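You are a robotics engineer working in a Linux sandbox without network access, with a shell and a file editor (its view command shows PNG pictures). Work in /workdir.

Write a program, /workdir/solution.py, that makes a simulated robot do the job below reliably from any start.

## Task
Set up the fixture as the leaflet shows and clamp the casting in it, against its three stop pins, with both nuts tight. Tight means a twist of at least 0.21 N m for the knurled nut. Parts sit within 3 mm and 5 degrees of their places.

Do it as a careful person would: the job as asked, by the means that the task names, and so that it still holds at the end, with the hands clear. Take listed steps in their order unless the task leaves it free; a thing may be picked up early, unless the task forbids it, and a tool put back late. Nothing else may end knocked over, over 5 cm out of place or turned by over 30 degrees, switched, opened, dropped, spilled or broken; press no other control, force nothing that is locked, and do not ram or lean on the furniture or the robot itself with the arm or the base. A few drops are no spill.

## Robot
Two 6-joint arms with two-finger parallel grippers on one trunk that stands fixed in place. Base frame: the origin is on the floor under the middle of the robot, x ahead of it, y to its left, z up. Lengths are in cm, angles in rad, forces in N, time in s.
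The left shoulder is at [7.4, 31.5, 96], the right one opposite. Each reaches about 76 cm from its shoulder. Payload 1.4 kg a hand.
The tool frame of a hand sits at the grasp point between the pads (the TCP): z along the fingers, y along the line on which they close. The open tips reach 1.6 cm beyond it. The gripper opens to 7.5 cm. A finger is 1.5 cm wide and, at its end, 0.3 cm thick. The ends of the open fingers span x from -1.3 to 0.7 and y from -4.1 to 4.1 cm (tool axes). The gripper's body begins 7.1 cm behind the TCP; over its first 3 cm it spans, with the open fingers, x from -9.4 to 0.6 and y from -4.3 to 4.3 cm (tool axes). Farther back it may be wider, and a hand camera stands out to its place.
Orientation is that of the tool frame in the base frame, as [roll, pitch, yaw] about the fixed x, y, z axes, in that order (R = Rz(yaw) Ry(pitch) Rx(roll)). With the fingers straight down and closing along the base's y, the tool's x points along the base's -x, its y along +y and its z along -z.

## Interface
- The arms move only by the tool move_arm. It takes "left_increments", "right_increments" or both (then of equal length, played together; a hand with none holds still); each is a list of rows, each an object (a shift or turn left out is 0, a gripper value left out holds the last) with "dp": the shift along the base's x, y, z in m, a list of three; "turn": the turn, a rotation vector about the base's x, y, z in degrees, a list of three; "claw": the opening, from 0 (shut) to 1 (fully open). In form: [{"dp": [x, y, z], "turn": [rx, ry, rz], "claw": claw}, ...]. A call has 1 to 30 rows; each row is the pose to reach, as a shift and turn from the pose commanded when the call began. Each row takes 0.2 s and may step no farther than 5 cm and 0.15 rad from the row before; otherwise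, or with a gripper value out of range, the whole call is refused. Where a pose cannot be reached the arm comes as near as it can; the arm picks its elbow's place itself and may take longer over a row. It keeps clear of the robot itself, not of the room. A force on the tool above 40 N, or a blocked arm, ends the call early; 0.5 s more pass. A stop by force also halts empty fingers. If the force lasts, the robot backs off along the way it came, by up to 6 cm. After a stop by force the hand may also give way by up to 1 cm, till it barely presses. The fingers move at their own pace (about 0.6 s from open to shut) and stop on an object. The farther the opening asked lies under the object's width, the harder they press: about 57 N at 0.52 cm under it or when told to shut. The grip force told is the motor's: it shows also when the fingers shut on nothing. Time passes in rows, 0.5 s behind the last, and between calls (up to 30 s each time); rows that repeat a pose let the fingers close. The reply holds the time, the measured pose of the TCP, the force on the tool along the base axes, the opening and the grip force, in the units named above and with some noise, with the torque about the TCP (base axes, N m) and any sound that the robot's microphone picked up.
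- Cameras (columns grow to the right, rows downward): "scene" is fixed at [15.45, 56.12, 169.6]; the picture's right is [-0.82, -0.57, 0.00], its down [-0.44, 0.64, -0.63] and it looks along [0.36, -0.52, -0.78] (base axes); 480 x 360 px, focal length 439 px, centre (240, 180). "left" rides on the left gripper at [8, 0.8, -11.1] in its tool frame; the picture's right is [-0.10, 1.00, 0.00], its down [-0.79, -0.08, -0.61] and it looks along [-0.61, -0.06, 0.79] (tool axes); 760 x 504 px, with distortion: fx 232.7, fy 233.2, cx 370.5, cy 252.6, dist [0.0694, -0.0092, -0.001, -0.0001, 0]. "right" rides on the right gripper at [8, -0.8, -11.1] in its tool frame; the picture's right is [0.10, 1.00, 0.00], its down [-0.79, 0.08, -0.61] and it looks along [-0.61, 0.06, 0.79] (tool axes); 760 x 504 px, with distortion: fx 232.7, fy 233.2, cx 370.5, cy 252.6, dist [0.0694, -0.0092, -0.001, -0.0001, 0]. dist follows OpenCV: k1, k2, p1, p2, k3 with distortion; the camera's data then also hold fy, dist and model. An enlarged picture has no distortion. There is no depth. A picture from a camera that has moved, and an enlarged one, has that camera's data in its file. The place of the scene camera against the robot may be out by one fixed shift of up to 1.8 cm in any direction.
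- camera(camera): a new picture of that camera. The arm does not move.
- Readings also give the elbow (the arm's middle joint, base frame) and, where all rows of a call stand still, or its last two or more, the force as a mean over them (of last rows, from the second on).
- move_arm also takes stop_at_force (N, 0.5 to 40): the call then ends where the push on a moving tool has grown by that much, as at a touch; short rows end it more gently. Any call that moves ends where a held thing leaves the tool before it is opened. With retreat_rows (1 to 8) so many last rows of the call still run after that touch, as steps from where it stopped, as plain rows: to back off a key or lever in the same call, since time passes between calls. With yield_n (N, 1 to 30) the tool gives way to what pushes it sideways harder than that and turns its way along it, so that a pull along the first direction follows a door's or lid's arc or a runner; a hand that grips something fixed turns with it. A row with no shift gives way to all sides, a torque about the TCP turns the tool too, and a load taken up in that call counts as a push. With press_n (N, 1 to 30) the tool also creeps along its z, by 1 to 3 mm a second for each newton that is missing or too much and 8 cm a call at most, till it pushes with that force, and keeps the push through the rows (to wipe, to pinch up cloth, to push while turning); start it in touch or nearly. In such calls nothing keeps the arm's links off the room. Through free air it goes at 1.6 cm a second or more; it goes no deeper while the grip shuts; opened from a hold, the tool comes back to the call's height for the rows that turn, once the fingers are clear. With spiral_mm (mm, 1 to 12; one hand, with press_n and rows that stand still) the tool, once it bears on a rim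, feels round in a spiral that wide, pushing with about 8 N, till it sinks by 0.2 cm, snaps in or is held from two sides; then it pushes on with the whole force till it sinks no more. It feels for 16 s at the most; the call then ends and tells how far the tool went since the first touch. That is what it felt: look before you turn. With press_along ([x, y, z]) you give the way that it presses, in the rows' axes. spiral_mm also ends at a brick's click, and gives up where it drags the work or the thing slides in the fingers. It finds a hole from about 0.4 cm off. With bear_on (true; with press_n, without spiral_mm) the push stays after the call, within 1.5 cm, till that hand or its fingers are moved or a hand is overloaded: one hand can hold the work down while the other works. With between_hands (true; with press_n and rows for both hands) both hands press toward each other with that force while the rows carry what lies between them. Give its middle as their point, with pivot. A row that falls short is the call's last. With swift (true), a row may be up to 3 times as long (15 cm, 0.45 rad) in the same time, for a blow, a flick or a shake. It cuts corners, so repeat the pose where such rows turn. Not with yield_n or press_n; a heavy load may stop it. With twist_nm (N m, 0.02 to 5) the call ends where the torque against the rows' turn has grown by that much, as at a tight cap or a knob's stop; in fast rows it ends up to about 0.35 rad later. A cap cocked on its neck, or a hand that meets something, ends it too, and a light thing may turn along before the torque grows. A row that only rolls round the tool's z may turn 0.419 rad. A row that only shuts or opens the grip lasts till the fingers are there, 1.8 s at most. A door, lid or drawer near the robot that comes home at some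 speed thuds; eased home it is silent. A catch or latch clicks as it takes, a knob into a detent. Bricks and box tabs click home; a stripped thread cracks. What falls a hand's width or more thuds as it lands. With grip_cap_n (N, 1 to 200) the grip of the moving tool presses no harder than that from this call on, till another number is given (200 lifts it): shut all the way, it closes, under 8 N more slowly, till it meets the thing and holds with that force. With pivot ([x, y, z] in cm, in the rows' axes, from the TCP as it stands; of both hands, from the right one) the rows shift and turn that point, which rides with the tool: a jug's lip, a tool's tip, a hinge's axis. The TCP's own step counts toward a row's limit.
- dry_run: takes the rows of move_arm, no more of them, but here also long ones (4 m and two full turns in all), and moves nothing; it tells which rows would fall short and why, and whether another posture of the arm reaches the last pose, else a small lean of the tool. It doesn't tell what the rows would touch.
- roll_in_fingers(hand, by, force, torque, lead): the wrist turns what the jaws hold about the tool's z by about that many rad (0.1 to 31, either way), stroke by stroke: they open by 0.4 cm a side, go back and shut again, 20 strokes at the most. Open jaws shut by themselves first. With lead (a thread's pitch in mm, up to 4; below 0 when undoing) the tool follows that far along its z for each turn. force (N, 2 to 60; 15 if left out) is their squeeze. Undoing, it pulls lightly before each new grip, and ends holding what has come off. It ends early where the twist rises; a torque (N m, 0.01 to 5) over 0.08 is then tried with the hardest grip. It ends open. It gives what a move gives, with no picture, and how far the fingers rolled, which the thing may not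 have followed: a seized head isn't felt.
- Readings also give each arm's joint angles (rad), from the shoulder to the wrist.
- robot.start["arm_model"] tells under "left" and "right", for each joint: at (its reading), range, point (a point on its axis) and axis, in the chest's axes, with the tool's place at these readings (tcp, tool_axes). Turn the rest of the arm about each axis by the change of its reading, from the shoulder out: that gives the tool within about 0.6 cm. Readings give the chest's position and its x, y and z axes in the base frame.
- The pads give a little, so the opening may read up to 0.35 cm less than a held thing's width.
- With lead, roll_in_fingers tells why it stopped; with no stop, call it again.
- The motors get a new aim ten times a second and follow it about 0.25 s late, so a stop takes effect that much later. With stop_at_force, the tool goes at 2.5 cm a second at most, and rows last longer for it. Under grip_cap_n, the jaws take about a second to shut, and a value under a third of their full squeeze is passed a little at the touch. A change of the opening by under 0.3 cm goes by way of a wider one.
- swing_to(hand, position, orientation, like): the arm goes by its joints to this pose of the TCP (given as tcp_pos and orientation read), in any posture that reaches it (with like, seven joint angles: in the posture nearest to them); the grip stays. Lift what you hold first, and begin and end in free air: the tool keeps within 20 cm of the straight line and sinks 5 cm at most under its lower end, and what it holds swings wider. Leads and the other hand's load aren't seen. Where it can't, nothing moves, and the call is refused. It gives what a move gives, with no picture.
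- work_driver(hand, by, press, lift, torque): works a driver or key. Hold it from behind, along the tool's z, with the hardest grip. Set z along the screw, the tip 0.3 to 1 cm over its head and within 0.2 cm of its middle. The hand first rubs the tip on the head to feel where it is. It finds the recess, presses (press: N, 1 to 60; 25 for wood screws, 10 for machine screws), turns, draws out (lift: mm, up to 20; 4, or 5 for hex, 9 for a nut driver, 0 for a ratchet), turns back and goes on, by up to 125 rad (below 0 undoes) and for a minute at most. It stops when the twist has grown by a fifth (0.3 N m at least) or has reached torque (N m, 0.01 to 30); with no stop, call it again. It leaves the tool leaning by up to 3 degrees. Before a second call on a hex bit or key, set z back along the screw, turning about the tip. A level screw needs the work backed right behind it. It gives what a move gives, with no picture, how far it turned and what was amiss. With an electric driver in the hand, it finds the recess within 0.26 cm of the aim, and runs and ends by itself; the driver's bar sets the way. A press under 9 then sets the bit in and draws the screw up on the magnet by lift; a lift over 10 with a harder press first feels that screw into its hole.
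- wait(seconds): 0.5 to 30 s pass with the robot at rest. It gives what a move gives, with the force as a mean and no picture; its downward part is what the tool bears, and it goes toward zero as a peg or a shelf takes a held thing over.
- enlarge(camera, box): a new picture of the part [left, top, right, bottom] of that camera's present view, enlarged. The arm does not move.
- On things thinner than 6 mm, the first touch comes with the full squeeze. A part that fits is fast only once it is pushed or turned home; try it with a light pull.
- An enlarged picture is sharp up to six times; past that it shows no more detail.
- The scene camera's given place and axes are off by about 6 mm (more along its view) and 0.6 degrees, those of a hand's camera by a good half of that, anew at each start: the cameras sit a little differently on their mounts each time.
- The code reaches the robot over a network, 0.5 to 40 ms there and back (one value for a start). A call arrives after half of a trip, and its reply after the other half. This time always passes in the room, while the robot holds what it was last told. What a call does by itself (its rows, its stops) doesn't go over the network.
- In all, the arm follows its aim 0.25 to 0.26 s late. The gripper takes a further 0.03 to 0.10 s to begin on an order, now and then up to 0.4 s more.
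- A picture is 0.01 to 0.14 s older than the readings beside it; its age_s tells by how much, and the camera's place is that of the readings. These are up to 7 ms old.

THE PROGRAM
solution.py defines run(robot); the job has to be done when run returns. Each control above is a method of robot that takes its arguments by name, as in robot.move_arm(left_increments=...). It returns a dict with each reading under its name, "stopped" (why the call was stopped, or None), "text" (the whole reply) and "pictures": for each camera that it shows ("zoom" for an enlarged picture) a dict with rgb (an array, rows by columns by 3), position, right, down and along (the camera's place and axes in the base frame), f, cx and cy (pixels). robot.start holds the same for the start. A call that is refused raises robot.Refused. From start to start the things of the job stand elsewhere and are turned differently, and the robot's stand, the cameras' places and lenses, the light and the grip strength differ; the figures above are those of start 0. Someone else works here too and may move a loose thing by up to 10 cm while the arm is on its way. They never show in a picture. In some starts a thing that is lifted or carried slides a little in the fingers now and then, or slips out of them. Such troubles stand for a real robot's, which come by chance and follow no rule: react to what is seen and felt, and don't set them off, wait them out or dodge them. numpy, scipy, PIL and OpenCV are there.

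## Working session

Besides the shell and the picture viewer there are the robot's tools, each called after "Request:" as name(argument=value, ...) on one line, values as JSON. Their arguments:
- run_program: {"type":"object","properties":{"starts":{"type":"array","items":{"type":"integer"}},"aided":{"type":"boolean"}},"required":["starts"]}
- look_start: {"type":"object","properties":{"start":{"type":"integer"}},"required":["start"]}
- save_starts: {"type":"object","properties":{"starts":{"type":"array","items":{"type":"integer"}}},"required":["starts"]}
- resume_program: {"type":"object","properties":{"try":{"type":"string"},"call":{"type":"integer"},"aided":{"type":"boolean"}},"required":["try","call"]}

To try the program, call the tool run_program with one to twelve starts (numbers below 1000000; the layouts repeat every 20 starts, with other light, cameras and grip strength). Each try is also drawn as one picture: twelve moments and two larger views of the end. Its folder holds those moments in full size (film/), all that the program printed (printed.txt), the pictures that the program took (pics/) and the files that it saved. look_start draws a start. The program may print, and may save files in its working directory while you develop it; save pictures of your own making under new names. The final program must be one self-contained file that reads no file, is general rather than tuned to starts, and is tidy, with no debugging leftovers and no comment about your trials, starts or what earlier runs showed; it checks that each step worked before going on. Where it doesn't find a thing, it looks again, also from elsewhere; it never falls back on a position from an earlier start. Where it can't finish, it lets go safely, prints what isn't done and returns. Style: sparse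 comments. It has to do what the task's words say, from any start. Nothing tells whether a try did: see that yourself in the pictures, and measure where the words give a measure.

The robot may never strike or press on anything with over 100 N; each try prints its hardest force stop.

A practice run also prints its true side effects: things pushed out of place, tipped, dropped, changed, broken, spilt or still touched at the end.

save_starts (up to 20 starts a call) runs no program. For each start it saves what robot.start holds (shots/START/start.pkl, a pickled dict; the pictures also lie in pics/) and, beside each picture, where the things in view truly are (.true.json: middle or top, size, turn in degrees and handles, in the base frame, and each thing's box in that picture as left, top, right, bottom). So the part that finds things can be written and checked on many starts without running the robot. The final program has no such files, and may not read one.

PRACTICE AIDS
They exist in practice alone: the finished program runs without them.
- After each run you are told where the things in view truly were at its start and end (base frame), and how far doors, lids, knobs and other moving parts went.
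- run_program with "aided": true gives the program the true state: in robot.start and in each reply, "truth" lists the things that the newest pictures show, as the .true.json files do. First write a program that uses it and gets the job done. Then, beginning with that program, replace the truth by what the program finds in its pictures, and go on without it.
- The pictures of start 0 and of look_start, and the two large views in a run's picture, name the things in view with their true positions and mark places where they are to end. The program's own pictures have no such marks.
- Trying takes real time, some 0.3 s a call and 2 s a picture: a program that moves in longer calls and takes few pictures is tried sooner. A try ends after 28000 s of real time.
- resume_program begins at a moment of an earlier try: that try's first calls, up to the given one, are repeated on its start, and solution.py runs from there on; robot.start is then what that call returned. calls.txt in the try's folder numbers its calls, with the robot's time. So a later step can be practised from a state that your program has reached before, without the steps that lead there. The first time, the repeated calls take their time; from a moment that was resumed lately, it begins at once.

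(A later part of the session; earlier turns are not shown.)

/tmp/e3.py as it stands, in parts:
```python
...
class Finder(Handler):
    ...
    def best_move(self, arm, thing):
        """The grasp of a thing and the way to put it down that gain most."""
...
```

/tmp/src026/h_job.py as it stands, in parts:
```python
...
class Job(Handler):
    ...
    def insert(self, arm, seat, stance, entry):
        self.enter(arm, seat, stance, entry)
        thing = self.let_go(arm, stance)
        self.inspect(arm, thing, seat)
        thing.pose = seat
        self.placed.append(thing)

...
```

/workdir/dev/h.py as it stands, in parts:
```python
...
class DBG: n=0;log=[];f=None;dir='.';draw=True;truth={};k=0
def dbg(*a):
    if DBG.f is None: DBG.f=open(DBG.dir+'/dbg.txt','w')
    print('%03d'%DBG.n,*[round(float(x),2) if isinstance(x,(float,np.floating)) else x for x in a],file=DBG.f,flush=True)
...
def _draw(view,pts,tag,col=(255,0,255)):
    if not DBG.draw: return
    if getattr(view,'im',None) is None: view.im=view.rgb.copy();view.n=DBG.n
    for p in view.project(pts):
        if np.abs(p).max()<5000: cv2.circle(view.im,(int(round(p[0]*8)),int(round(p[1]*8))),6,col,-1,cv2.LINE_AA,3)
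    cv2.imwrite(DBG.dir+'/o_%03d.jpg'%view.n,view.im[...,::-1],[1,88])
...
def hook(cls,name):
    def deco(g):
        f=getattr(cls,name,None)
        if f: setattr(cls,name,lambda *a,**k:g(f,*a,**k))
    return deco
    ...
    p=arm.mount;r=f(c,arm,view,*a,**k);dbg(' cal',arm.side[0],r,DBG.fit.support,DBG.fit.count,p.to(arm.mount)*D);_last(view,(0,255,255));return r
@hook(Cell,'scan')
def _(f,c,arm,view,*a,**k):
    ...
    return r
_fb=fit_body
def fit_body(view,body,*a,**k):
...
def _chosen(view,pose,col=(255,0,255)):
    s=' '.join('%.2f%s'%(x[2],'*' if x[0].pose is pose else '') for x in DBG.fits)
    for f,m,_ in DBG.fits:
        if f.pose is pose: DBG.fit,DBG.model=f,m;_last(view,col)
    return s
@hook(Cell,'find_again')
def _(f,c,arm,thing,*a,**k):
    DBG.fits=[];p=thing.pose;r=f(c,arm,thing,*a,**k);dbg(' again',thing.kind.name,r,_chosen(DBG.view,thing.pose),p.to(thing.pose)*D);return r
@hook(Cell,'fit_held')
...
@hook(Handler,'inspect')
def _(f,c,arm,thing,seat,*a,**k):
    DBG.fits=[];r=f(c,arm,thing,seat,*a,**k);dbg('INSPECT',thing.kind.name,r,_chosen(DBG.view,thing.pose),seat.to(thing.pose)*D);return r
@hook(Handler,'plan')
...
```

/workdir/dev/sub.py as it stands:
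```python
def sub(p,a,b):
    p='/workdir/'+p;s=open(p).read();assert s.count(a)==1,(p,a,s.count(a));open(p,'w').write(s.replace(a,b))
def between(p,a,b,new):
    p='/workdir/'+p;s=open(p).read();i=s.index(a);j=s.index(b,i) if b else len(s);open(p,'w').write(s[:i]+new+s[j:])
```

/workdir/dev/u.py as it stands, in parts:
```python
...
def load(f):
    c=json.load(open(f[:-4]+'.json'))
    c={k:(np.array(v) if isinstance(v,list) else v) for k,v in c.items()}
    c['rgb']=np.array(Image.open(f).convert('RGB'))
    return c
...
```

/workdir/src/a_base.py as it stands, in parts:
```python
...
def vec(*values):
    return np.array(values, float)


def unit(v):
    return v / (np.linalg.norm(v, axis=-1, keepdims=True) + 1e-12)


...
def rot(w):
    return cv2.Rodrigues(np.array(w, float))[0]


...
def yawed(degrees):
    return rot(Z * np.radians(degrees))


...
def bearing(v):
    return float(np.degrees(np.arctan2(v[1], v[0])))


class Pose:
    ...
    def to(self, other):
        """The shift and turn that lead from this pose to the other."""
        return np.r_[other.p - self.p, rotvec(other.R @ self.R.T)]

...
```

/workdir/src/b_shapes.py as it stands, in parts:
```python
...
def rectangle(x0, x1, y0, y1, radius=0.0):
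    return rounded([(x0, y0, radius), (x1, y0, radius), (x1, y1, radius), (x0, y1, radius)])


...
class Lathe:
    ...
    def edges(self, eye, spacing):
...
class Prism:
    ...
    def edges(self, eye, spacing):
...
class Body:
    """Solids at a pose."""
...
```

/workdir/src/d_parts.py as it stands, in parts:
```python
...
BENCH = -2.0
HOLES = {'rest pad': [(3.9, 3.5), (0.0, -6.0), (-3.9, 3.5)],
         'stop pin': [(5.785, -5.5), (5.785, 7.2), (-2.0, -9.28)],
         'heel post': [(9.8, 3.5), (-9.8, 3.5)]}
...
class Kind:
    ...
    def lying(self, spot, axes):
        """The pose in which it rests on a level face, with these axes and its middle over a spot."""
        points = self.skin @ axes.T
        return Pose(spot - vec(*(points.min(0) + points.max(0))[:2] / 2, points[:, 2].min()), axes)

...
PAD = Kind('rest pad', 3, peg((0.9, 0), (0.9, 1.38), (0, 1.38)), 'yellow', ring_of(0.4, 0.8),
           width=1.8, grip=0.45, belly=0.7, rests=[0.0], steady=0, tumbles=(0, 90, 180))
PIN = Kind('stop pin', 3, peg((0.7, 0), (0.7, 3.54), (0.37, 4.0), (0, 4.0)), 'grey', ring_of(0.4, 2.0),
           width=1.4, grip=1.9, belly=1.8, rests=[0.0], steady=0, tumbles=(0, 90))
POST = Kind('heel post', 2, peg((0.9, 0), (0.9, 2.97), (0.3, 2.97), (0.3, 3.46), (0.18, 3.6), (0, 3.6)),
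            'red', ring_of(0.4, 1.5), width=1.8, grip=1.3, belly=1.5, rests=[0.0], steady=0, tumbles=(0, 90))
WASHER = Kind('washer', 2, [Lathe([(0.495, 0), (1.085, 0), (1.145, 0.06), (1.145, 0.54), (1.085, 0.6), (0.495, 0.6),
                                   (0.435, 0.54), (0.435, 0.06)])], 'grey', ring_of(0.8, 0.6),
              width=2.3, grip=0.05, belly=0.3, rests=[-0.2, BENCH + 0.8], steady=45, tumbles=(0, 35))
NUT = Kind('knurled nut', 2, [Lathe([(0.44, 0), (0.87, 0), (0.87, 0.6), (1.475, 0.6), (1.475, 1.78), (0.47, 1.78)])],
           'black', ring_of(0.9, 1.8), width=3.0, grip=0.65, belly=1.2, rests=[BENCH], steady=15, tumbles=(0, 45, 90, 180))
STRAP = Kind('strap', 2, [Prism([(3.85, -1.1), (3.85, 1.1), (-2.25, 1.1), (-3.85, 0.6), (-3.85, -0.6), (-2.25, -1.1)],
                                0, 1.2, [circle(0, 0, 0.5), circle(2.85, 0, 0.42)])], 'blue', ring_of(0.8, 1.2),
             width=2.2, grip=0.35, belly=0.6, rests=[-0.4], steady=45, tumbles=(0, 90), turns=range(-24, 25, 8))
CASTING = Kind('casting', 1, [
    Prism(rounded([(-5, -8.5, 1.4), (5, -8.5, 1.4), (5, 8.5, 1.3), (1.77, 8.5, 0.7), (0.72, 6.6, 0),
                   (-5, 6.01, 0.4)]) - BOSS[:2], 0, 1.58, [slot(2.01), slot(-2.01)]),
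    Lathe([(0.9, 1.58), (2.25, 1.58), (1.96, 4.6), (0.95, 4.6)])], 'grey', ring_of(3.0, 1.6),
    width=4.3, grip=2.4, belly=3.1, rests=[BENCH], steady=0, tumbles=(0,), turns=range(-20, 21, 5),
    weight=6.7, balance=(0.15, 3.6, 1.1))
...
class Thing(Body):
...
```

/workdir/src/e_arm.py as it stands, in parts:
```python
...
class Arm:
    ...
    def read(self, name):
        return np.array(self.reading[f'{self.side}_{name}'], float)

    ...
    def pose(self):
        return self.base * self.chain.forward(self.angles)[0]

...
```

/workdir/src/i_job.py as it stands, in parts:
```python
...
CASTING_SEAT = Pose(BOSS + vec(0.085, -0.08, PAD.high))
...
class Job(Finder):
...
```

```bash
cd /workdir; cat src/h_strays.py
```

```text
# ---------------------------------------------------------------- parts that have gone astray

AREAS = [(-6, 26), (12, 26), (0, 0), (2, 48)]
STAGE = vec(-9.0, -6.0, 0)  # a free spot of the plate that both hands reach
TILTS = range(49, -42, -15)
ELBOW_ROOM = 54.0


class Finder(Handler):
    """Finds parts that were dropped or moved, and stands them up within reach."""

    def sightings(self, arm, view, kind, spot, half, step, tips, apart):
        """What looks like a part of a kind round a spot, on any of the faces that it may lie on."""
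        levels = [BENCH, 0] + [thing.pose.p[2] + 1.6 for thing in self.placed if thing.kind is CASTING]
        known = [body for body in self.bodies() if kind is STRAP and body.solids is STRAP.solids
                 or body.solids is not STRAP.solids and body.solids is not CASTING.solids]
        found = []
        for level in levels:
            found += self.candidates(arm, view, kind, kind.ways_to_lie(vec(*spot[:2], level), tips),
                                     half, step, 0.6, apart, known=known)
        return found

    def examine(self, arm, kind, spot):
        """Looks at a spot from close by and notes the part that lies there, if there is one."""
        self.park(arm.other)
        tips = kind.tumbles + ((72, 108) if kind.name in HOLES else ())
        point = vec(*spot[:2], max(spot[2] + 8, 9))
        for turn, least in ((0, 1.15), (25, 1.0)):
            tools = [pinching(point, arm.facing(point) + turn, tilt) for tilt in (10, 20, 30, 40)]
            arm.travel(next((tool for tool in tools if arm.solve(tool, arm.easy_posture(point))[1] < 0.1), tools[-1]),
                       CARRY, OPENING)
            self.locate(arm, arm.look(vec(0, 0, 0), 20))
            view = arm.look(spot, kind.frame + 6)
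            found = self.sightings(arm, view, kind, spot, 3.4, 0.14, tips, 0.3)
            merit, thing = max(found, key=lambda entry: entry[0], default=(0, None))
            if merit > least:
                self.loose.insert(0, thing)
                return True
            if merit < 0.85:
                break
        return False

    def hunt(self, home, kind):
        """Searches the bench for a missing part, from one viewpoint after another."""
        tried = []
        for arm, number in [(home, 0), (home, 1), (home.other, 0), (home, 2), (home, 3), (home.other, 1)]:
            self.park(arm.other)
            self.take_viewpoint(arm, number)
            self.locate(arm, arm.look(vec(0, 0, 0), 20))
            found = []
            for x, y in AREAS:
                spot = vec(x, y * arm.sign, -1)
                found += self.sightings(arm, arm.look(spot, 19), kind, spot, 14, 0.19, kind.tumbles, 1.0)
            for merit, thing in sorted(found, key=lambda entry: -entry[0])[:12]:
                if merit < 0.8 or len(tried) > 3 * number + 3 + 3 * (arm is not home):
                    break
                if all(norm(thing.middle - spot) > 3 for spot in tried):
                    tried.append(thing.middle)
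                    if self.examine(arm, kind, thing.middle):
                        return

    def ease(self, arm, tool, posture, openings, obstacles):
        """How well the hand can take a pose: the room that it has, less what it misses the pose by."""
        miss = arm.solve(tool, posture)[1]
        if miss > 0.3:
            return -5 * miss
        room = 0.6
        for hand in (arm.hand(tool, opening) for opening in openings):
            corners = tool(np.vstack([solid.points for solid in hand.solids]))
            ground = min(block.distance(corners).min() for block in self.blocks + [box_under(BENCH)])
            room = min(room, hand.distance(obstacles).min(), ground + 0.4, ELBOW_ROOM - np.abs(corners[:, 1]).max())
        return room - 5 * miss

    def holding(self, thing, heading, tilt, lengthwise=False):
        """The tool's pose that has the fingertips well down beside a thing."""
        kind = thing.kind
        centre = thing.pose(Z * ((kind.low + kind.high) / 2 if lengthwise else kind.belly))
        tool = pinching(centre, heading, tilt)
        lowest = tool([(x, 0, FINGER[0][0]) for x in FINGER[0][1:3]])[:, 2].min()
        return tool.moved((max(thing.heights.min() + 0.2, centre[2] - 0.7) - lowest) * Z)

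    def grasps(self, arm, thing):
        """The ways to take a thing as it lies: their ease, the tool's pose, the opening, the kind of grip and the hold."""
        kind, middle = thing.kind, thing.middle
        posture, obstacles, options = arm.easy_posture(middle), self.obstacles(vec(*middle[:2], BENCH), thing), []
        lie = bearing(thing.pose.R[:, 2 if kind.round else 0])
        for heading, tilt, lengthwise in itertools.product(lie + np.arange(0, 360, 15), TILTS, (False, True)):
            tool = self.holding(thing, heading, tilt, lengthwise)
            hold = tool.inverse() * thing.pose
            turn = kind.straightening(hold.R, lengthwise)
            if norm(turn) < 0.55 and abs(wrap(heading - arm.facing(middle))) < 135:
                width = kind.high - kind.low if lengthwise else kind.width
                for opening in (width + 2, width + 1):
                    ease = self.ease(arm, tool, posture, (width, min(opening, OPENING)), obstacles)
                    if ease > 0.3 or ease < -1.5:
                        break
                options.append((ease - norm(turn) - 0.1 * lengthwise - 0.1 * (width + 2 - opening), tool,
                                min(opening, OPENING), lengthwise, hold.turned_about(hold(Z * kind.belly), turn)))
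        return sorted(options, key=lambda option: -option[0])

    def beds(self, arm, kind, spot):
        """For each direction in which a part may lie on a spot, how easily it is stood up from there."""
        posture, obstacles, beds = arm.easy_posture(spot), self.obstacles(spot, arm.held), {}
        for heading in range(0, 360, 15):
            thing = Thing(kind, kind.lying(spot, yawed(heading) @ rot(Y * np.pi / 2)))
            beds[heading] = self.ease(arm, self.holding(thing, heading, TILTS[-1]), posture, [kind.width + 2], obstacles)
        return beds

    def free_spots(self, arm, kind):
        """Where an arm may put a part down, the roomiest spot first."""
        if kind not in SUPPLY[arm.side]:
            return [STAGE]
        spots = [vec(-8, y * arm.sign, BENCH) for y in (26, 22, 30, 34, 38)]
        bodies = self.bodies() + self.blocks
        return sorted(spots, key=lambda spot: -min(min(body.distance(spot) for body in bodies), kind.size / 2 + 4))

    def laying(self, kind, hold, spot, axes):
        """The tool's pose that rests a held part on a spot, with about these axes."""
        axis = axes @ hold.R[:, 2]
        for goal in (Z, axis * vec(1, 1, 0)):
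            if angle_between(axis, goal) < 12:
                axes = rot(turn_onto(axis, goal)) @ axes
        return kind.lying(spot, axes @ hold.R) * hold.inverse()

    def promise(self, kind, axes, beds):
        """How much is gained when a part is put down with these axes."""
        lean = angle_between(axes[:, 2], Z)
        if lean < kind.steady + 9:
            return 3 - lean / 90 - (0 if kind.round else abs(bearing(axes[:, 0])) / 90)
        if abs(lean - 90) < 9 and beds:
            nearest = round(bearing(axes[:, 2]) / 15) * 15
            return 1 + np.clip(min(beds[(nearest + side) % 360] for side in (-15, 0, 15)) + beds[nearest % 360], 0, 1.2)
        return 0.0

    def best_move(self, arm, thing):
        """The grasp of a thing and the way to put it down that gain most."""
        kind = thing.kind
        grasps = [grasp for grasp in self.grasps(arm, thing) if grasp[0] > -0.6]
        self.loose.remove(thing)
        best = None
        for spot in self.free_spots(arm, kind)[:3] if grasps else ():
            posture, obstacles = arm.easy_posture(spot), self.obstacles(spot)
            beds = self.beds(arm, kind, spot) if kind.round else None
            attitudes = [attitude(heading, tilt) @ rot(X * np.radians(lean)) for heading in range(0, 360, 15)
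                         for tilt in TILTS for lean in ((0, -40, 40) if kind is STRAP else (0,))
                         if abs(wrap(heading - arm.facing(spot))) < 125]
            moves = [(self.promise(kind, axes @ grasp[4].R, beds) + 2.5 * min(grasp[0], 0.45) + 0.2 * grasp[0]
                      - 0.1 * norm(rotvec(axes @ attitude(bearing(-spot) / 2, 25).T)), grasp, axes)
                     for grasp in grasps[:60] for axes in attitudes]
            for merit, grasp, axes in sorted(moves, key=lambda move: -move[0])[:400]:
                if best and merit <= best[0]:
                    break
                if self.ease(arm, self.laying(kind, grasp[4], spot, axes), posture, [grasp[2]], obstacles) > 0.3:
                    best = merit, grasp, spot, axes
        self.loose.insert(0, thing)
        return best

    def put_down(self, arm, spot, axes):
        """Rests the held thing on a spot and lets go of it."""
        kind, opening = arm.held.kind, min(arm.width + 1.6, OPENING)
        arm.travel(self.laying(kind, arm.in_hand, spot + 3 * Z, axes), CARRY)
        self.locate(arm, arm.look(vec(0, 0, 0), 20))
        self.fit_held(arm, arm.look((arm.pose * arm.in_hand)(Z * kind.belly), kind.frame + 3.5), search=True)
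        arm.go(self.laying(kind, arm.in_hand, spot + 0.6 * Z, axes), 0.6)
        arm.settle(self.laying(kind, arm.in_hand, spot + 0.4 * Z, axes), PINCH, 2 * ROUGH)
        arm.go(self.laying(kind, arm.in_hand, spot, axes), 0.3, push=(PINCH, -0.8 * Z))
        return self.let_go(arm, opening)

    def rearrange(self, home, thing):
        """Moves a thing toward standing upright, and within reach of the arm that needs it."""
        for arm in (home, home.other):
            move = self.best_move(arm, thing)
            if move:
                _, (_, tool, opening, lengthwise, _), spot, axes = move
                if self.take(arm, thing, tool, opening, lengthwise, press=1.0):
                    self.examine(home, thing.kind, self.put_down(arm, spot, axes).middle)
                else:
                    self.review(arm, thing)
                return
        self.loose.append(self.loose.pop(0))
        raise Trouble(f'the {thing.kind.name} lies where no hand can take it')

    def review(self, arm, thing):
        """Looks afresh at a thing that could not be taken."""
        self.loose.remove(thing)
        self.examine(arm, thing.kind, thing.middle)

    def next_of(self, arm, kind):
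        if sum(thing.kind is kind for thing in self.loose + self.placed) < kind.count:
            self.hunt(arm, kind)
        thing = next((thing for thing in self.loose if thing.kind is kind), None)
        if thing is None:
            raise Trouble(f'no {kind.name} is found')
        return thing

    def fetch(self, arm, kind, seat):
        """Takes up a part of a kind, from wherever it lies. Gives the stance for its seat."""
        for _ in range(10):
            thing = self.next_of(arm, kind)
            handy = thing.pose.lean < 12 and (kind.round or abs(thing.pose.yaw) < 45)
            first, last = self.plan(arm, thing, seat) if handy else (None, None)
            if not handy or first.merit < -0.3:
                self.rearrange(arm, thing)
            elif self.pick(arm, thing, first):
                return last
            else:
                self.review(arm, thing)
        raise Trouble(f'no {kind.name} can be taken')

    def free_hands(self):
        """Puts down what the fingers still hold, and takes both hands out of the way."""
        for arm in (self.left, self.right):
            if arm.held and arm.width > 0.3:
                spot = self.free_spots(arm, arm.held.kind)[0]
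                tilt = np.clip(angle_between(arm.pose.R[:, 2], -Z), 10, 45)
                self.put_down(arm, spot, attitude(arm.facing(spot), tilt))
            arm.held, arm.load = None, 0.0
            if arm.opening == 0:
                arm.grip(min(arm.width + 1.6, OPENING), grip_cap_n=200)
            if arm.pose.p[2] < CARRY:
                arm.go(arm.pose.moved((CARRY - arm.pose.p[2]) * Z), touching=True)
        for arm in (self.left, self.right):
            self.park(arm)
```

```bash
cd /workdir; cat src/i_job.py
```

```text
# ---------------------------------------------------------------- the job

CASTING_SEAT = Pose(BOSS + vec(0.085, -0.08, PAD.high))
STRAP_HEIGHT = PAD.high + CASTING.solids[0].high
WASHER_HEIGHT = STRAP_HEIGHT + STRAP.high
NUT_HEIGHT = WASHER_HEIGHT + WASHER.high
THREAD_START = STUD_TOP - 0.8
PITCH = 0.125
TIGHTENING, PROOF = 0.55, 0.35  # N m
SEATED = np.r_[0.3, 0.3, 0.26, np.radians([3.5, 3.5, 3.5])]
BUTTED = np.r_[0.17, 0.17, 0.26, np.radians([2, 2, 1.5])]


class Job(Finder):
    def prepare(self):
        for arm in (self.right, self.left):
            self.take_viewpoint(arm, 0)
        self.loose, self.blocks = [], [PLATE]
        for arm in (self.right, self.left):
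            self.find_plate(arm)
            self.survey(arm)

    def set_part(self, kind, seat, entry):
        stance = self.fetch(self.left, kind, seat)
        self.enter(self.left, seat, stance, entry)
        self.release(self.left, seat, stance, SEATED)

    def set_casting(self):
        """Lowers the casting clear of the pins, then slides it against them."""
        arm, clear = self.right, CASTING_SEAT.moved(vec(-0.65, 0.7, 0))
        stance = self.fetch(arm, CASTING, clear)
        self.bring(arm, clear, stance, 7.0)
        grip = arm.in_hand(Z * CASTING.grip)
        for lift in (3.3, 0.6):
            arm.go(self.carrying(arm, clear.moved(lift * Z), stance), 0.7)
            self.watch(arm, 9, search=True)
            arm.settle(self.carrying(arm, clear.moved(lift * Z), stance), grip, 2 * ROUGH)
        arm.go(self.carrying(arm, clear, stance), 0.4, touching=True)
        arm.load = 0.0
        for number, push in enumerate((4, 8, 10, 12)):
            force = vec(push, -push, -1, 0, 0, -5 - 2.5 * push)
            arm.go(self.carrying(arm, CASTING_SEAT, stance), 0.3, push=(grip, force))
            self.watch(arm, 9)
            if number and (np.abs(CASTING_SEAT.to(arm.held.pose)) < 0.7 * BUTTED).all():
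                break
        self.release(arm, CASTING_SEAT, stance, BUTTED)

    def set_strap(self, x, y):
        """The right hand lays the strap on the plate, where the left one can take it the right way round."""
        flip = 0 if x > 0 else 180
        seat, stage = Pose((x, y, STRAP_HEIGHT), yawed(flip)), Pose(STAGE, yawed(110 if flip else -50))
        for _ in range(5):
            strap = self.next_of(self.right, STRAP)
            first, last = self.plan(self.left, strap, seat, flip)
            if strap.pose.lean > 12 or strap.pose.p[1] < -15 or first.merit < -0.1:
                stance = self.fetch(self.right, STRAP, stage)
                self.loose.insert(0, self.put_down(self.right, STAGE, self.carrying(self.right, stage, stance).R))
            elif self.pick(self.left, strap, first):
                self.enter(self.left, seat, last, STUD_RIM - STRAP_HEIGHT)
                self.release(self.left, seat, last, SEATED)
                return
            else:
                self.review(self.left, strap)
        raise Trouble('no strap can be handed over')

    def plan_strokes(self, arm, nut, stud):
        """The tilt at which the hand swings widest about a stud, and the headings at the swing's ends."""
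        low, high = (stud + Z * (height + NUT.grip) for height in (NUT_HEIGHT, STUD_TOP))
        obstacles, facing, plans = self.obstacles(stud, nut), arm.facing(stud), []
        for tilt in range(11, 45, 3):
            ends = []
            for way in (1, -1):
                angles, end = arm.easy_posture(high), facing
                for heading in facing + way * np.arange(10, 71, 5):
                    angles, miss = arm.solve(pinching(high, heading, tilt), angles)
                    if miss > 0.05 or arm.hand(pinching(low, heading, tilt), NUT.width + 1.6).distance(obstacles).min() < 0.5:
                        break
                    end = heading
                ends.append(end)
            plans.append((ends[0] - ends[1] - 0.1 * tilt, tilt, *ends))
        return max(plans)[1:]

    def turn_nut(self, arm, nut, degrees, step, **options):
        """Turns the hand clockwise about the nut, following the thread. Gives how far it went."""
        start = arm.pose
        arm.follow([start.turned_about(nut.pose.p, -np.radians(angle) * Z).moved(-angle / 360 * PITCH * Z)
                    for angle in np.linspace(0, degrees, 2 + int(degrees / step))[1:]], touching=True, **options)
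        turned = np.degrees(arm.pose.to(start)[5])
        nut.pose = nut.pose.moved(-min(turned / 360 * PITCH, nut.pose.p[2] - NUT_HEIGHT) * Z)
        return turned

    def start_nut(self, arm, stud):
        """Stands a nut on the first thread of a stud."""
        seat = Pose(stud + THREAD_START * Z)
        self.enter(arm, seat, self.fetch(arm, NUT, seat), STUD_RIM - THREAD_START)
        nut, arm.held = arm.held, None
        nut.pose = seat
        self.placed.append(nut)
        return nut

    def swing_back(self, arm, nut, heading, tilt):
        """Opens the fingers and swings them round the nut to a heading."""
        now = bearing(-arm.pose.R[:, 0])
        arm.follow([pinching(nut.pose(NUT.grip * Z), angle, tilt)
                    for angle in np.linspace(now, heading, 2 + int(abs(heading - now) / 8))],
                   opening=NUT.width + 1.6, grip_cap_n=200)

    def grip_nut(self, arm, nut, heading, tilt):
        self.swing_back(arm, nut, heading, tilt)
        arm.settle(pinching(nut.pose(NUT.grip * Z), heading, tilt), PINCH, 2 * ROUGH)
        if arm.grip(0) < NUT.width - 0.9:
            self.placed.remove(nut)
            raise Lost('the knurled nut is not on its stud')

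    def measure_nut(self, arm, nut, tilt):
        """Finds how high the nut stands over its washer. If it is not seen, it has to be felt."""
        facing = arm.facing(nut.pose.p)
        for turn in (-20, 5, 25):
            self.swing_back(arm, nut, facing + turn, tilt)
            seen = self.inspect(arm, nut, (0, -0.3, 0.3))
            if seen:
                nut.pose = Pose((*nut.pose.p[:2], seen.p[2]))
                break
        else:
            self.grip_nut(arm, nut, facing, tilt)
        return nut.pose.p[2] - NUT_HEIGHT

    def run_down(self, arm, nut, tilt, first, last):
        """Spins the nut down in a light grip, in which it slips once it is home."""
        travel, before = (first - last) / 360 * PITCH, np.inf
        for _ in range(12):
            gap = self.measure_nut(arm, nut, tilt)
            if gap < 0.05 or before - 0.03 < gap < 0.15:
                return
            before = gap
            for _ in range(min(int(gap / travel) + 1, 5)):
                self.swing_back(arm, nut, first, tilt)
                self.turn_nut(arm, nut, first - last, 8, opening=0, grip_cap_n=14, twist_nm=0.3, push=(PINCH, -Z))
        raise Trouble('the knurled nut does not run down its stud')

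    def tighten(self, arm, nut, tilt):
        """Turns the nut in a hard grip till it resists, and then tries whether it holds."""
        heading, twist = arm.facing(nut.pose.p) + 25, TIGHTENING
        for _ in range(16):
            self.grip_nut(arm, nut, heading, tilt)
            turned = self.turn_nut(arm, nut, 45, 1.7, twist_nm=twist)
            if turned < 5 and twist == PROOF:
                return
            twist = PROOF if arm.reading['stopped'] and twist == TIGHTENING else TIGHTENING
        raise Trouble('the knurled nut does not get tight')

    def set_nut(self, x, y):
        arm, stud = self.left, vec(x, y, 0)
        nut = next((thing for thing in self.placed if thing.kind is NUT and thing.pose.p[0] == x), None)
        if nut:
            arm.travel(pinching(nut.pose(4 * Z), arm.facing(stud), 40), CARRY, NUT.width + 1.6)
        else:
            nut = self.start_nut(arm, stud)
        tilt, first, last = self.plan_strokes(arm, nut, stud)
        self.run_down(arm, nut, tilt, first, last)
        self.tighten(arm, nut, tilt)
        if self.measure_nut(arm, nut, tilt) > 0.25:
            raise Trouble('the knurled nut is tight above its washer')
        arm.grip(NUT.width + 1.6)
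        arm.go(arm.pose.moved(3 * Z), 0.8)

    def steps(self):
        """The leaflet's steps in their order: what each does, and its arguments."""
        steps = [('finding the plate and the parts', self.prepare)]
        for kind in (PAD, PIN, POST):
            steps += [(f'{kind.name} {number}', self.set_part, kind, Pose((x, y, 0)), SPIGOT)
                      for number, (x, y) in enumerate(HOLES[kind.name], 1)]
        steps.append(('casting', self.set_casting))
        studs = list(zip(('far', 'near'), STUDS))
        steps += [(f'{side} strap', self.set_strap, *stud) for side, stud in studs]
        steps += [(f'{side} washer', self.set_part, WASHER, Pose((*stud, WASHER_HEIGHT)), STUD_RIM - WASHER_HEIGHT)
                  for side, stud in studs]
        return steps + [(f'{side} knurled nut', self.set_nut, *stud) for side, stud in studs]

    def withdraw(self):
        for _ in range(3):
            try:
                self.free_hands()
                return
            except (Trouble, self.robot.Refused) as trouble:
                print(f'While freeing the hands: {trouble}.')

    def persist(self, name, step, *arguments):
        """Tries a step till it has worked. A slip counts for less than other trouble."""
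        patience = 6
        while patience > 0:
            try:
                step(*arguments)
                return True
            except (Trouble, self.robot.Refused) as trouble:
                print(f'{name}: {trouble}.')
                patience -= 1 if isinstance(trouble, Lost) else 2
                self.withdraw()
        return False


def run(robot):
    job = Job(robot)
    steps = job.steps()
    while steps and job.persist(*steps[0]):
        steps.pop(0)
    job.withdraw()
    if steps:
        print('Not done: ' + ', '.join(step[0] for step in steps) + '.')
    else:
        print('The casting is clamped against its stop pins, and both nuts are tight.')
```

```bash
cd /workdir; ls dev; for f in dev/lib.py dev/replay.py dev/walk.py dev/x10.py dev/sub.py /tmp/d4.py /tmp/d2.py; do echo "== $f"; cat $f; done; nproc; free -g
```

```text
ba.py
base0.py
drops8.pkl
fake.py
fing.py
fr.py
fr2.py
h.py
jl.py
kin.py
lib.py
mk.sh
mont.py
pic.py
r.py
replay.py
shape.py
sub.py
u.py
walk.py
x1.py
x10.py
x2.py
x3.py
x4.py
x5.py
x6.py
x7.py
x8.py
x9.py
== dev/lib.py
import sys,glob,pickle,json,time; sys.path.insert(0,'/workdir/dev')
import u
for _f in sorted(glob.glob('/workdir/src/[a-y]_*.py')): exec(compile(open(_f).read(),_f,'exec'))
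from scipy.optimize import least_squares
np.set_printoptions(precision=3,suppress=True,linewidth=200)
def readpose(c): return Pose(c['position'],Rotation.from_matrix(np.array([c['right'],c['down'],c['along']]).T).as_matrix())
def draw(v,P,im=None,col=(255,0,255),cam=None):
    im=v.rgb.copy() if im is None else im
    for p in v.project(P,cam):
        if np.abs(p).max()<5000: cv2.circle(im,(int(round(p[0]*8)),int(round(p[1]*8))),6,col,-1,cv2.LINE_AA,3)
    return im
def ortho(v,x0,x1,y0,y1,z,s,grid=1):
    A,B=np.meshgrid(np.arange(x1,x0,-1/s),np.arange(y1,y0,-1/s),indexing='ij')
    im=sample(v.rgb,v.project(np.stack([A,B,A*0+z],-1)))
    if grid:
        for k in np.arange(np.ceil(x0+.01),x1,grid): im[int(round((x1-k)*s))%im.shape[0],::5]=(0,255,0) if k%5 else (255,0,0)
        for k in np.arange(np.ceil(y0+.01),y1,grid): im[::5,int(round((y1-k)*s))%im.shape[1]]=(0,255,0) if k%5 else (255,0,0)
    return im
== dev/replay.py
# replay.py run_dir [solution]: feeds recorded replies to the current solution
import sys,pickle,glob,os,shutil,numpy as np
from PIL import Image
d=sys.argv[1];start,log=pickle.load(open(d+'/log.pkl','rb'))
PICS=sorted((f for f in glob.glob(d+'/pics/*.png') if '/000_' not in f),key=lambda f:int(os.path.basename(f).split('_')[0]))
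PICS=PICS[len(PICS)-sum(len(l[2].get('pictures') or ()) for l in log):]
class End(BaseException): pass
class R:
    Refused=type('Refused',(Exception,),{})
    def __init__(s): s.start=start;s.i=0
    def __getattr__(s,name):
        def call(**k):
            if name=='swing_to' and (s.i>=len(log) or log[s.i][0]!=name): raise s.Refused
            if name=='move_arm' and os.environ.get('SKIP') and s.i<len(log) and log[s.i][0]!=name: return s.last
            if name in('camera','enlarge'):
                while s.i<len(log) and log[s.i][0]=='move_arm' and os.environ.get('SKIP'): s.i+=1
            if s.i>=len(log) or log[s.i][0]!=name: print('replay ends at',s.i,name);raise End
            r=dict(log[s.i][2]);s.i+=1
            if r.get('pictures'): r['pictures']={c:dict(p,rgb=np.array(Image.open(PICS.pop(0)).convert('RGB'))) for c,p in r['pictures'].items()}
            if name=='move_arm': s.last=r
            return r
        return call
g={};exec(compile(open('/workdir/solution.py').read(),'solution.py','exec'),g)
shutil.rmtree('/tmp/rp',ignore_errors=True);os.makedirs('/tmp/rp');g['DBG'].dir='/tmp/rp'
try: g['run'](R())
except End: pass
if os.environ.get('KEEP'):
    pickle.dump({n:(v.pose.p,v.pose.R) for n,(v,a) in g['DBG'].views.items()}|{a.side:(a.mount.p,a.mount.R) for v,a in g['DBG'].views.values()},open(d+'/views.pkl','wb'))
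== dev/walk.py
# walks a log: exec after lib.py.  for n,arm,view in walk(dir): ...   (W.c is the Job)
import os
from PIL import Image
class W: pass
def walk(d,upto=10**9):
    start,log=pickle.load(open(d+'/log.pkl','rb'))
    pics=sorted((f for f in glob.glob(d+'/pics/*.png') if '/000_' not in f),key=lambda f:int(os.path.basename(f).split('_')[0]))
    pics=pics[len(pics)-sum(len(l[2].get('pictures') or ()) for l in log):]
    class R: pass
    R.start=start;c=W.c=Job(R);W.log=log
    for n,(name,k,r) in enumerate(log[:upto],1):
        if 't' in r: c.left.take_reading(r);c.right.take_reading(r)
        for cam,p in (r.get('pictures') or {}).items():
            f=pics.pop(0)
            if k.get('camera') in('left','right'):
                arm=getattr(c,k['camera'])
                yield n,arm,(lambda f=f,p=p,arm=arm:View(dict(p,rgb=np.array(Image.open(f).convert('RGB'))),arm.pose*arm.mount))
def setup(n,arm,mk,seen={}):
    """the first three pictures of an arm: calibrate, find the plate, register"""
    c=W.c;k=seen[id(arm)]=seen.get(id(arm),0)+1
    if k==1: c.calibrate(arm,mk())
    elif k==2: arm.base=spot_plate(mk(),vec(0,0,0),12,range(-180,180,5))[1].inverse()*arm.base
    elif k==3: c.register(arm,mk(),True)
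    return k<=3
== dev/x10.py
import json
_work=Job.work
def drops(c):
    rng=np.random.default_rng(int(c.robot.start['left_tcp_pos'][1]*100))
    for a in (c.right,c.left): c.park(a)
    for a in (c.right,c.left): c.find_plate(a);c.survey(a,SUPPLY[a.side])
    seats={k:[Pose((x,y,0)) for x,y in HOLES[k.name]] for k in (PAD,PIN,POST)}
    seats[WASHER]=seats[NUT]=[Pose((x,y,4.2)) for x,y in STUDS];seats[STRAP]=[Pose(STAGE,yawed(-50)),Pose(STAGE,yawed(110))]
    seats[CASTING]=[CASTING_SEAT]
    for kind in (PAD,PIN,POST,WASHER,NUT,STRAP,CASTING):
        for seat in seats[kind]:
            arm=c.right if kind in (STRAP,CASTING) else c.left
            try:
                c.park(arm.other)
                stance=c.fetch(arm,kind,seat)
                route=arm.route(c.carrying(arm,seat.moved(4*Z),stance),CARRY)
                n=int(len(route)*rng.uniform(.1,.9))+1
                arm.drive(route[:n])
                dbg('DROP',kind.name,(arm.pose*arm.in_hand).p,stance.tilt)
                arm.held,arm.load=None,0.0
                arm.grip(kind.width+.6)
            except Trouble as e:
                dbg('TROUBLE',e);arm.held,arm.load=None,0.0
            c.take_viewpoint(arm,0)
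            c.locate(arm,arm.look(vec(0,0,0),20))
            arm.look(vec(2,26*arm.sign,-1),26);arm.look()
            r=c.robot.camera(camera='scene')
            dbg('POSE',arm.side,list(arm.pose.p),list(rotvec(arm.pose.R)),list(arm.base.p),list(rotvec(arm.base.R)))
            dbg('TRUTH',json.dumps([[t['name'],t['centre'],t['yaw'],t['tilt']] for t in r.get('truth',[])]))
    for arm in (c.left,c.right):
        c.park(arm.other)
        for k in range(5):
            c.take_viewpoint(arm,k)
            c.locate(arm,arm.look(vec(0,0,0),20))
            cam=arm.pose*arm.mount
            for m in ((-6,26),(10,26),(0,0)):
                arm.look(vec(m[0],m[1]*arm.sign,-1),19);dbg('SHOT',arm.side,json.dumps([list(cam.p),list(rotvec(cam.R)),m]))
def work(c):
    if c.robot.start['left_tcp_pos'][0]>25: drops(c)
    else: _work(c)
Job.work=work
== dev/sub.py
def sub(p,a,b):
    p='/workdir/'+p;s=open(p).read();assert s.count(a)==1,(p,a,s.count(a));open(p,'w').write(s.replace(a,b))
def between(p,a,b,new):
    p='/workdir/'+p;s=open(p).read();i=s.index(a);j=s.index(b,i) if b else len(s);open(p,'w').write(s[:i]+new+s[j:])
== /tmp/d4.py
__name__='x';exec(open('/tmp/d2.py').read())
a=c.left;a.base=Pose(arms['left'][2],arms['left'][3])
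for p in ((-12,24,-1.8),(-8,22,-1.8),(-6,32,-1.8),(4,24,0.2),(10,22,-1.8),(15,22,-1.8)):
    p=vec(*p);f=a.facing(p);print(p,'facing %.0f'%f,'dist %.0f'%norm((p-a.base(a.chain.points[0]))[:2]))
    s=a.solve(pinching(p,f,20))[0];t0=time.time()
    for t in range(49,-42,-15):
        row=''
        for h in range(-180,180,10):
            q,m=a.solve(pinching(p,f+h,t),s);row+=('#' if m<.05 else '+' if m<.4 else '.') if h else ('O' if m<.05 else 'o')
        print('%4d'%t,row)
    print(time.time()-t0)
== /tmp/d2.py
exec(open('/workdir/dev/lib.py').read())
out,arms,start=pickle.load(open('/workdir/dev/drops8.pkl','rb'))
class R: pass
R.start=start;c=Job(R)
K={'rest pad':PAD,'stop pin':PIN,'heel post':POST,'thick washer':WASHER,'knurled nut':NUT,'strap clamp':STRAP,'master casting':CASTING}
class A:
    held=None
    def hand(s): return Body(hand_solids(s.op),s.pose)
def test(n,kind,step=.2,half=14):
    side,pic,cam,tool,m,truth=out[n];v=View(pic,Pose(*cam));a=A();a.pose=Pose(*tool);a.op=kind.width+.6
    t=time.time();found=[]
    for lev in (BENCH,0): found+=c.candidates(a,v,kind,kind.ways_to_lie(vec(*m,lev)),half,step,0.6,known=c.studs+c.bolts)
    mer={id(t):x for x,t in found}
    print(n,kind.name,'%.1fs'%(time.time()-t),'scale %.0f'%v.scale(vec(*m,0)))
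    for th in distinct(found,v,.7)[:5]:
        d,b=min(((norm(v.project(th.middle)-v.project(x[1]))/v.scale(x[1]),x) for x in truth),key=lambda e:e[0])
        print('    m%.2f'%mer[id(th)],th.middle.round(1),'lean %.0f'%th.pose.lean,'|',('OK ' if K.get(b[0]) is kind else 'on '+b[0]) if d<1 else 'FALSE',(th.middle-b[1]).round(1) if d<1 else '',b[3] if d<1 else '')
if __name__=='__main__':
  for n,k in eval(sys.argv[1]): test(n,k)
2
               total        used        free      shared  buff/cache   available
Mem:               3           0           3           0           0           3
Swap:              0           0           0
```

```bash
cd /workdir; python3 - <<'E'
exec(open('dev/sub.py').read())
between('dev/h.py',"@hook(Cell,'scan')","_fb=fit_body","""def _say(x): return '%s %s lean%.0f yaw%.0f'%(x.kind.name,x.pose.p,x.pose.lean,x.pose.yaw)
@hook(Cell,'survey')
def _(f,c,arm):
    t=time.time();f(c,arm);dbg(' survey',time.time()-t,'; '.join(_say(x) for x in c.loose))
    for x in c.loose: _draw(DBG.view,x.pose(x.edges(DBG.view.pose.p,.15)[0]),'')
@hook(Finder,'sightings')
def _(f,c,arm,view,kind,spot,*a):
    t=time.time();r=f(c,arm,view,kind,spot,*a);b=sorted(r,key=lambda e:-e[0])[:4]
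    dbg(' sight',spot,time.time()-t,'; '.join('m%.2f %s'%(m,_say(x)) for m,x in b))
    for m,x in b[:1]: _draw(view,x.pose(x.edges(view.pose.p,.15)[0]),'')
    return r
@hook(Finder,'examine')
def _(f,c,arm,kind,spot):
    r=f(c,arm,kind,spot);dbg('EXAMINE',kind.name,spot,r,_say(c.loose[0]) if r else '');return r
@hook(Finder,'hunt')
def _(f,c,arm,kind):
    dbg('HUNT',kind.name);return f(c,arm,kind)
@hook(Finder,'best_move')
def _(f,c,arm,thing):
    t=time.time();r=f(c,arm,thing);dbg('MOVE',arm.side,_say(thing),time.time()-t,_move(r));return r
def _att(R): return 'h%.0f t%.0f l%.0f'%(bearing(np.cross(R[:,1],Z)),np.degrees(np.arctan2(R[:,2]@unit(np.cross(R[:,1],Z)),-R[2,2])),np.degrees(np.arcsin(R[2,1])))
def _move(r):
    if not r: return None
    m,g,spot,axes=r;e=Pose((0,0,0),axes@g[4].R)
    return 'merit %.2f grasp %.2f %s o%.1f len%d -> %s %s => lean %.0f dir %.0f yaw %.0f'%(m,g[0],_att(g[1].R),g[2],g[3],spot,_att(axes),e.lean,bearing(e.R[:,2]),e.yaw)
""")
sub('dev/h.py',"""def _(f,c,arm,thing,seat,*a,**k):
    DBG.fits=[];r=f(c,arm,thing,seat,*a,**k);dbg('INSPECT',thing.kind.name,r,_chosen(DBG.view,thing.pose),seat.to(thing.pose)*D);return r""",
"""def _(f,c,arm,thing,*a,**k):
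    DBG.fits=[];r=f(c,arm,thing,*a,**k);dbg('INSPECT',thing.kind.name,_chosen(DBG.view,r),r and thing.pose.to(r)*D);return r""")
E
cat > dev/off.py <<'E'
import os
exec(open('/workdir/dev/lib.py').read())
exec(open('/workdir/dev/h.py').read());DBG.dir='/tmp';DBG.draw=False
out,arms,start=pickle.load(open('/workdir/dev/drops8.pkl','rb'))
class R: pass
R.start=start
def job(stage=0):
    c=Job(R)
    for a in (c.left,c.right): a.base=Pose(arms[a.side][2],arms[a.side][3])
    c.blocks.append(Body([Prism(rectangle(-1.3,9.3,16,34),BENCH,0)],Pose()))
    pegs=[(PAD,1,18.3),(PAD,1,22.8),(PAD,1,27.3),(PIN,1,31.8),(PIN,7,18.3),(PIN,7,22.8),(POST,7,27.3),(POST,7,31.8)]
    seats=[(k,*h) for k in (PAD,PIN,POST) for h in HOLES[k.name]]
    for i,(p,s) in enumerate(zip(pegs,seats)):
        if i<stage: c.placed.append(Thing(s[0],Pose((*s[1:],0))))
        elif i>stage: c.loose.append(Thing(p[0],Pose((*p[1:],0))))
    if stage>8: c.placed.append(Thing(CASTING,CASTING_SEAT))
    c.loose+=[Thing(NUT,Pose((-8,20,BENCH))),Thing(NUT,Pose((-12,28,BENCH))),Thing(WASHER,Pose((1.4,39.5,-.2))),Thing(WASHER,Pose((6.6,39.5,-.2)))]
    return c
E
cat > /tmp/t1.py <<'E'
exec(open('/workdir/dev/off.py').read())
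print(arms['left'][2], Pose(arms['left'][2],arms['left'][3]).yaw)
def t(kind,spot,yaw,tip,stage,home='left'):
    c=job(stage);th=Thing(kind,kind.lying(vec(*spot),yawed(yaw)@rot(Y*np.radians(tip))));c.loose.insert(0,th)
    for a in (getattr(c,home),getattr(c,home).other):
        t0=time.time();r=c.best_move(a,th);print(kind.name,spot,yaw,tip,a.side,'%.1fs'%(time.time()-t0),_move(r),flush=True)
        if r: break
if __name__=='__main__':
  for yaw in (0,90,200): t(PIN,(10.3,19.3,BENCH) if 0 else (13,21,BENCH),yaw,90,5)
  for yaw in (0,90,180,270): t(PIN,(-8,26,BENCH),yaw,90,5)
E
python3 /tmp/t1.py
```

```text
[-51.23  -3.13 -75.70] 4.070741470425994
stop pin (13, 21, -2.0) 0 90 left 3.4s merit 2.23 grasp 0.60 h0 t34 l0 o3.4 len0 -> [-8.00 38.00 -2.00] h-45 t34 l0 => lean 90 dir -45 yaw 178
stop pin (13, 21, -2.0) 90 90 left 3.9s merit 2.23 grasp 0.60 h-0 t34 l0 o3.4 len0 -> [-8.00 38.00 -2.00] h-45 t19 l0 => lean 90 dir 45 yaw 135
stop pin (13, 21, -2.0) 200 90 left 3.5s merit 3.32 grasp 0.16 h20 t49 l0 o2.4 len0 -> [-8.00 38.00 -2.00] h-60 t-41 l0 => lean 0 dir 30 yaw 120
stop pin (-8, 26, -2.0) 0 90 left 12.1s merit 2.23 grasp 0.60 h90 t4 l0 o3.4 len0 -> [-8.00 38.00 -2.00] h-45 t19 l0 => lean 90 dir -135 yaw -45
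stop pin (-8, 26, -2.0) 90 90 left 11.4s merit 4.18 grasp 0.50 h90 t-41 l0 o2.4 len0 -> [-8.00 38.00 -2.00] h-45 t49 l0 => lean 0 dir 147 yaw -45
stop pin (-8, 26, -2.0) 180 90 left 10.2s merit 2.55 grasp -0.12 h-0 t49 l0 o2.4 len0 -> [-8.00 38.00 -2.00] h-60 t-41 l0 => lean 0 dir 30 yaw 120
stop pin (-8, 26, -2.0) 270 90 left 8.4s merit 3.09 grasp 0.08 h60 t49 l0 o3.4 len0 -> [-8.00 38.00 -2.00] h-60 t-41 l0 => lean 0 dir 30 yaw 120
```

```bash
cd /workdir; cat > /tmp/t2.py <<'E'
__name__='x';exec(open('/tmp/t1.py').read())
if sys.argv[1]=='a':
  t(PAD,(4,24,0),40,90,1);t(PAD,(-3,8,0),150,90,1);t(PAD,(-3,8,0),0,180,1);t(PAD,(-8,26,BENCH),0,180,1)
  t(POST,(3,8,0),10,90,7);t(POST,(5,26,0),100,90,7);t(PIN,(5,14.2,BENCH),0,90,5);t(PIN,(5,14.9,BENCH),90,17,5)
  t(PIN,(16.2,31.7,BENCH),90,90,5);t(PIN,(20,25,BENCH),0,90,5)
else:
  t(NUT,(-6,9,0),0,180,9);t(NUT,(-8,34,BENCH),0,180,9);t(NUT,(-8,34,BENCH),30,90,9);t(WASHER,(5,41,BENCH+.8),30,35,9);t(WASHER,(-14.9,36.3,BENCH),30,0,9)
  for yaw in (70,150,250): t(STRAP,(-4,-18,BENCH),yaw,0,9,'right')
  c=job(9)
  for yaw in (70,150,250):
    th=Thing(STRAP,STRAP.lying(vec(-8,-24,BENCH),yawed(yaw)@rot(X*np.pi/2)));c.loose.insert(0,th);t0=time.time();print('side',_move(c.best_move(c.right,th)),time.time()-t0);c.loose.remove(th)
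E
python3 /tmp/t2.py a > /tmp/a.txt 2>&1 & python3 /tmp/t2.py b > /tmp/b.txt 2>&1; wait; cat /tmp/a.txt /tmp/b.txt
```

```text
[-51.23  -3.13 -75.70] 4.070741470425994
rest pad (4, 24, 0) 40 90 left 7.1s merit 2.21 grasp 0.52 h-50 t49 l0 o3.8 len0 -> [-8.00 38.00 -2.00] h-45 t19 l0 => lean 90 dir 45 yaw 135
rest pad (-3, 8, 0) 150 90 left 11.4s merit 4.10 grasp 0.60 h-30 t49 l0 o3.8 len0 -> [-8.00 26.00 -2.00] h-90 t-41 l0 => lean 0 dir 0 yaw 90
rest pad (-3, 8, 0) 0 180 left 10.6s merit 2.14 grasp 0.44 h75 t-41 l0 o3.8 len0 -> [-8.00 38.00 -2.00] h-45 t49 l0 => lean 90 dir -45 yaw 45
rest pad (-8, 26, -2.0) 0 180 left 11.8s merit 2.10 grasp 0.60 h-30 t49 l0 o3.8 len0 -> [-8.00 26.00 -2.00] h-90 t-41 l0 => lean 90 dir 90 yaw -180
heel post (3, 8, 0) 10 90 left 6.7s merit 2.20 grasp 0.60 h10 t49 l0 o3.8 len0 -> [-8.00 38.00 -2.00] h-45 t49 l0 => lean 90 dir -45 yaw -33
heel post (5, 26, 0) 100 90 left 9.5s merit 4.12 grasp 0.60 h-80 t49 l0 o3.8 len0 -> [-8.00 38.00 -2.00] h-60 t-41 l0 => lean 0 dir 30 yaw 120
stop pin (5, 14.2, -2.0) 0 90 left 4.7s merit 1.08 grasp 0.04 h-90 t34 l0 o6.4 len1 -> [-8.00 38.00 -2.00] h-45 t19 l0 => lean 90 dir 45 yaw 135
stop pin (5, 14.9, -2.0) 90 17 left 8.1s merit 4.20 grasp 0.55 h-90 t34 l0 o3.4 len0 -> [-8.00 38.00 -2.00] h-45 t19 l0 => lean 2 dir 135 yaw 135
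stop pin (16.2, 31.7, -2.0) 90 90 left 3.8s merit 1.03 grasp 0.02 h-15 t49 l0 o7.4 len1 -> [-8.00 38.00 -2.00] h-45 t19 l0 => lean 90 dir 45 yaw 135
stop pin (20, 25, -2.0) 0 90 left 4.9s merit -0.18 grasp -0.42 h0 t49 l0 o2.4 len0 -> [-8.00 38.00 -2.00] h-45 t49 l0 => lean 90 dir -45 yaw -33
[-51.23  -3.13 -75.70] 4.070741470425994
knurled nut (-6, 9, 0) 0 180 left 9.5s merit 2.13 grasp 0.43 h90 t-41 l0 o5.0 len0 -> [-8.00 38.00 -2.00] h-45 t49 l0 => lean 90 dir -45 yaw 45
knurled nut (-8, 34, -2.0) 0 180 left 8.8s merit 2.20 grasp 0.60 h135 t-41 l0 o5.0 len0 -> [-8.00 38.00 -2.00] h-45 t49 l0 => lean 90 dir -45 yaw 45
knurled nut (-8, 34, -2.0) 30 90 left 7.6s merit 3.00 grasp 0.08 h60 t-26 l0 o5.0 len0 -> [-8.00 38.00 -2.00] h-45 t49 l0 => lean 15 dir -45 yaw -45
washer (5, 41, -1.2) 30 35 left 4.6s merit 1.92 grasp -0.31 h30 t19 l0 o3.3 len0 -> [-8.00 38.00 -2.00] h-45 t34 l0 => lean 20 dir -45 yaw -45
washer (-14.9, 36.3, -2.0) 30 0 left 8.0s merit 4.23 grasp 0.60 h75 t19 l0 o4.3 len0 -> [-8.00 38.00 -2.00] h-45 t19 l0 => lean 0 dir 66 yaw -90
strap (-4, -18, -2.0) 70 0 right 10.5s merit 4.18 grasp 0.60 h70 t19 l0 o4.2 len0 -> [ -8.00 -22.00  -2.00] h0 t19 l0 => lean 0 dir -90 yaw -0
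strap (-4, -18, -2.0) 150 0 right 12.2s merit 3.83 grasp 0.34 h135 t-11 l0 o4.2 len0 -> [ -8.00 -22.00  -2.00] h0 t-11 l0 => lean 0 dir -70 yaw -0
strap (-4, -18, -2.0) 250 0 right 14.8s merit 3.99 grasp 0.60 h-110 t-26 l0 o4.2 len0 -> [ -8.00 -22.00  -2.00] h0 t-11 l0 => lean 15 dir -180 yaw -0
side merit 3.56 grasp 0.50 h70 t49 l0 o3.2 len1 -> [ -8.00 -22.00  -2.00] h15 t30 l-37 => lean 53 dir -75 yaw -1 18.414496660232544
side merit 2.93 grasp 0.24 h135 t-41 l0 o3.2 len1 -> [ -8.00 -30.00  -2.00] h-33 t7 l-40 => lean 50 dir -123 yaw 0 14.499775171279907
side merit 3.51 grasp 0.50 h-110 t-41 l0 o3.2 len1 -> [ -8.00 -30.00  -2.00] h-33 t7 l-40 => lean 50 dir -123 yaw 0 15.430047035217285
```

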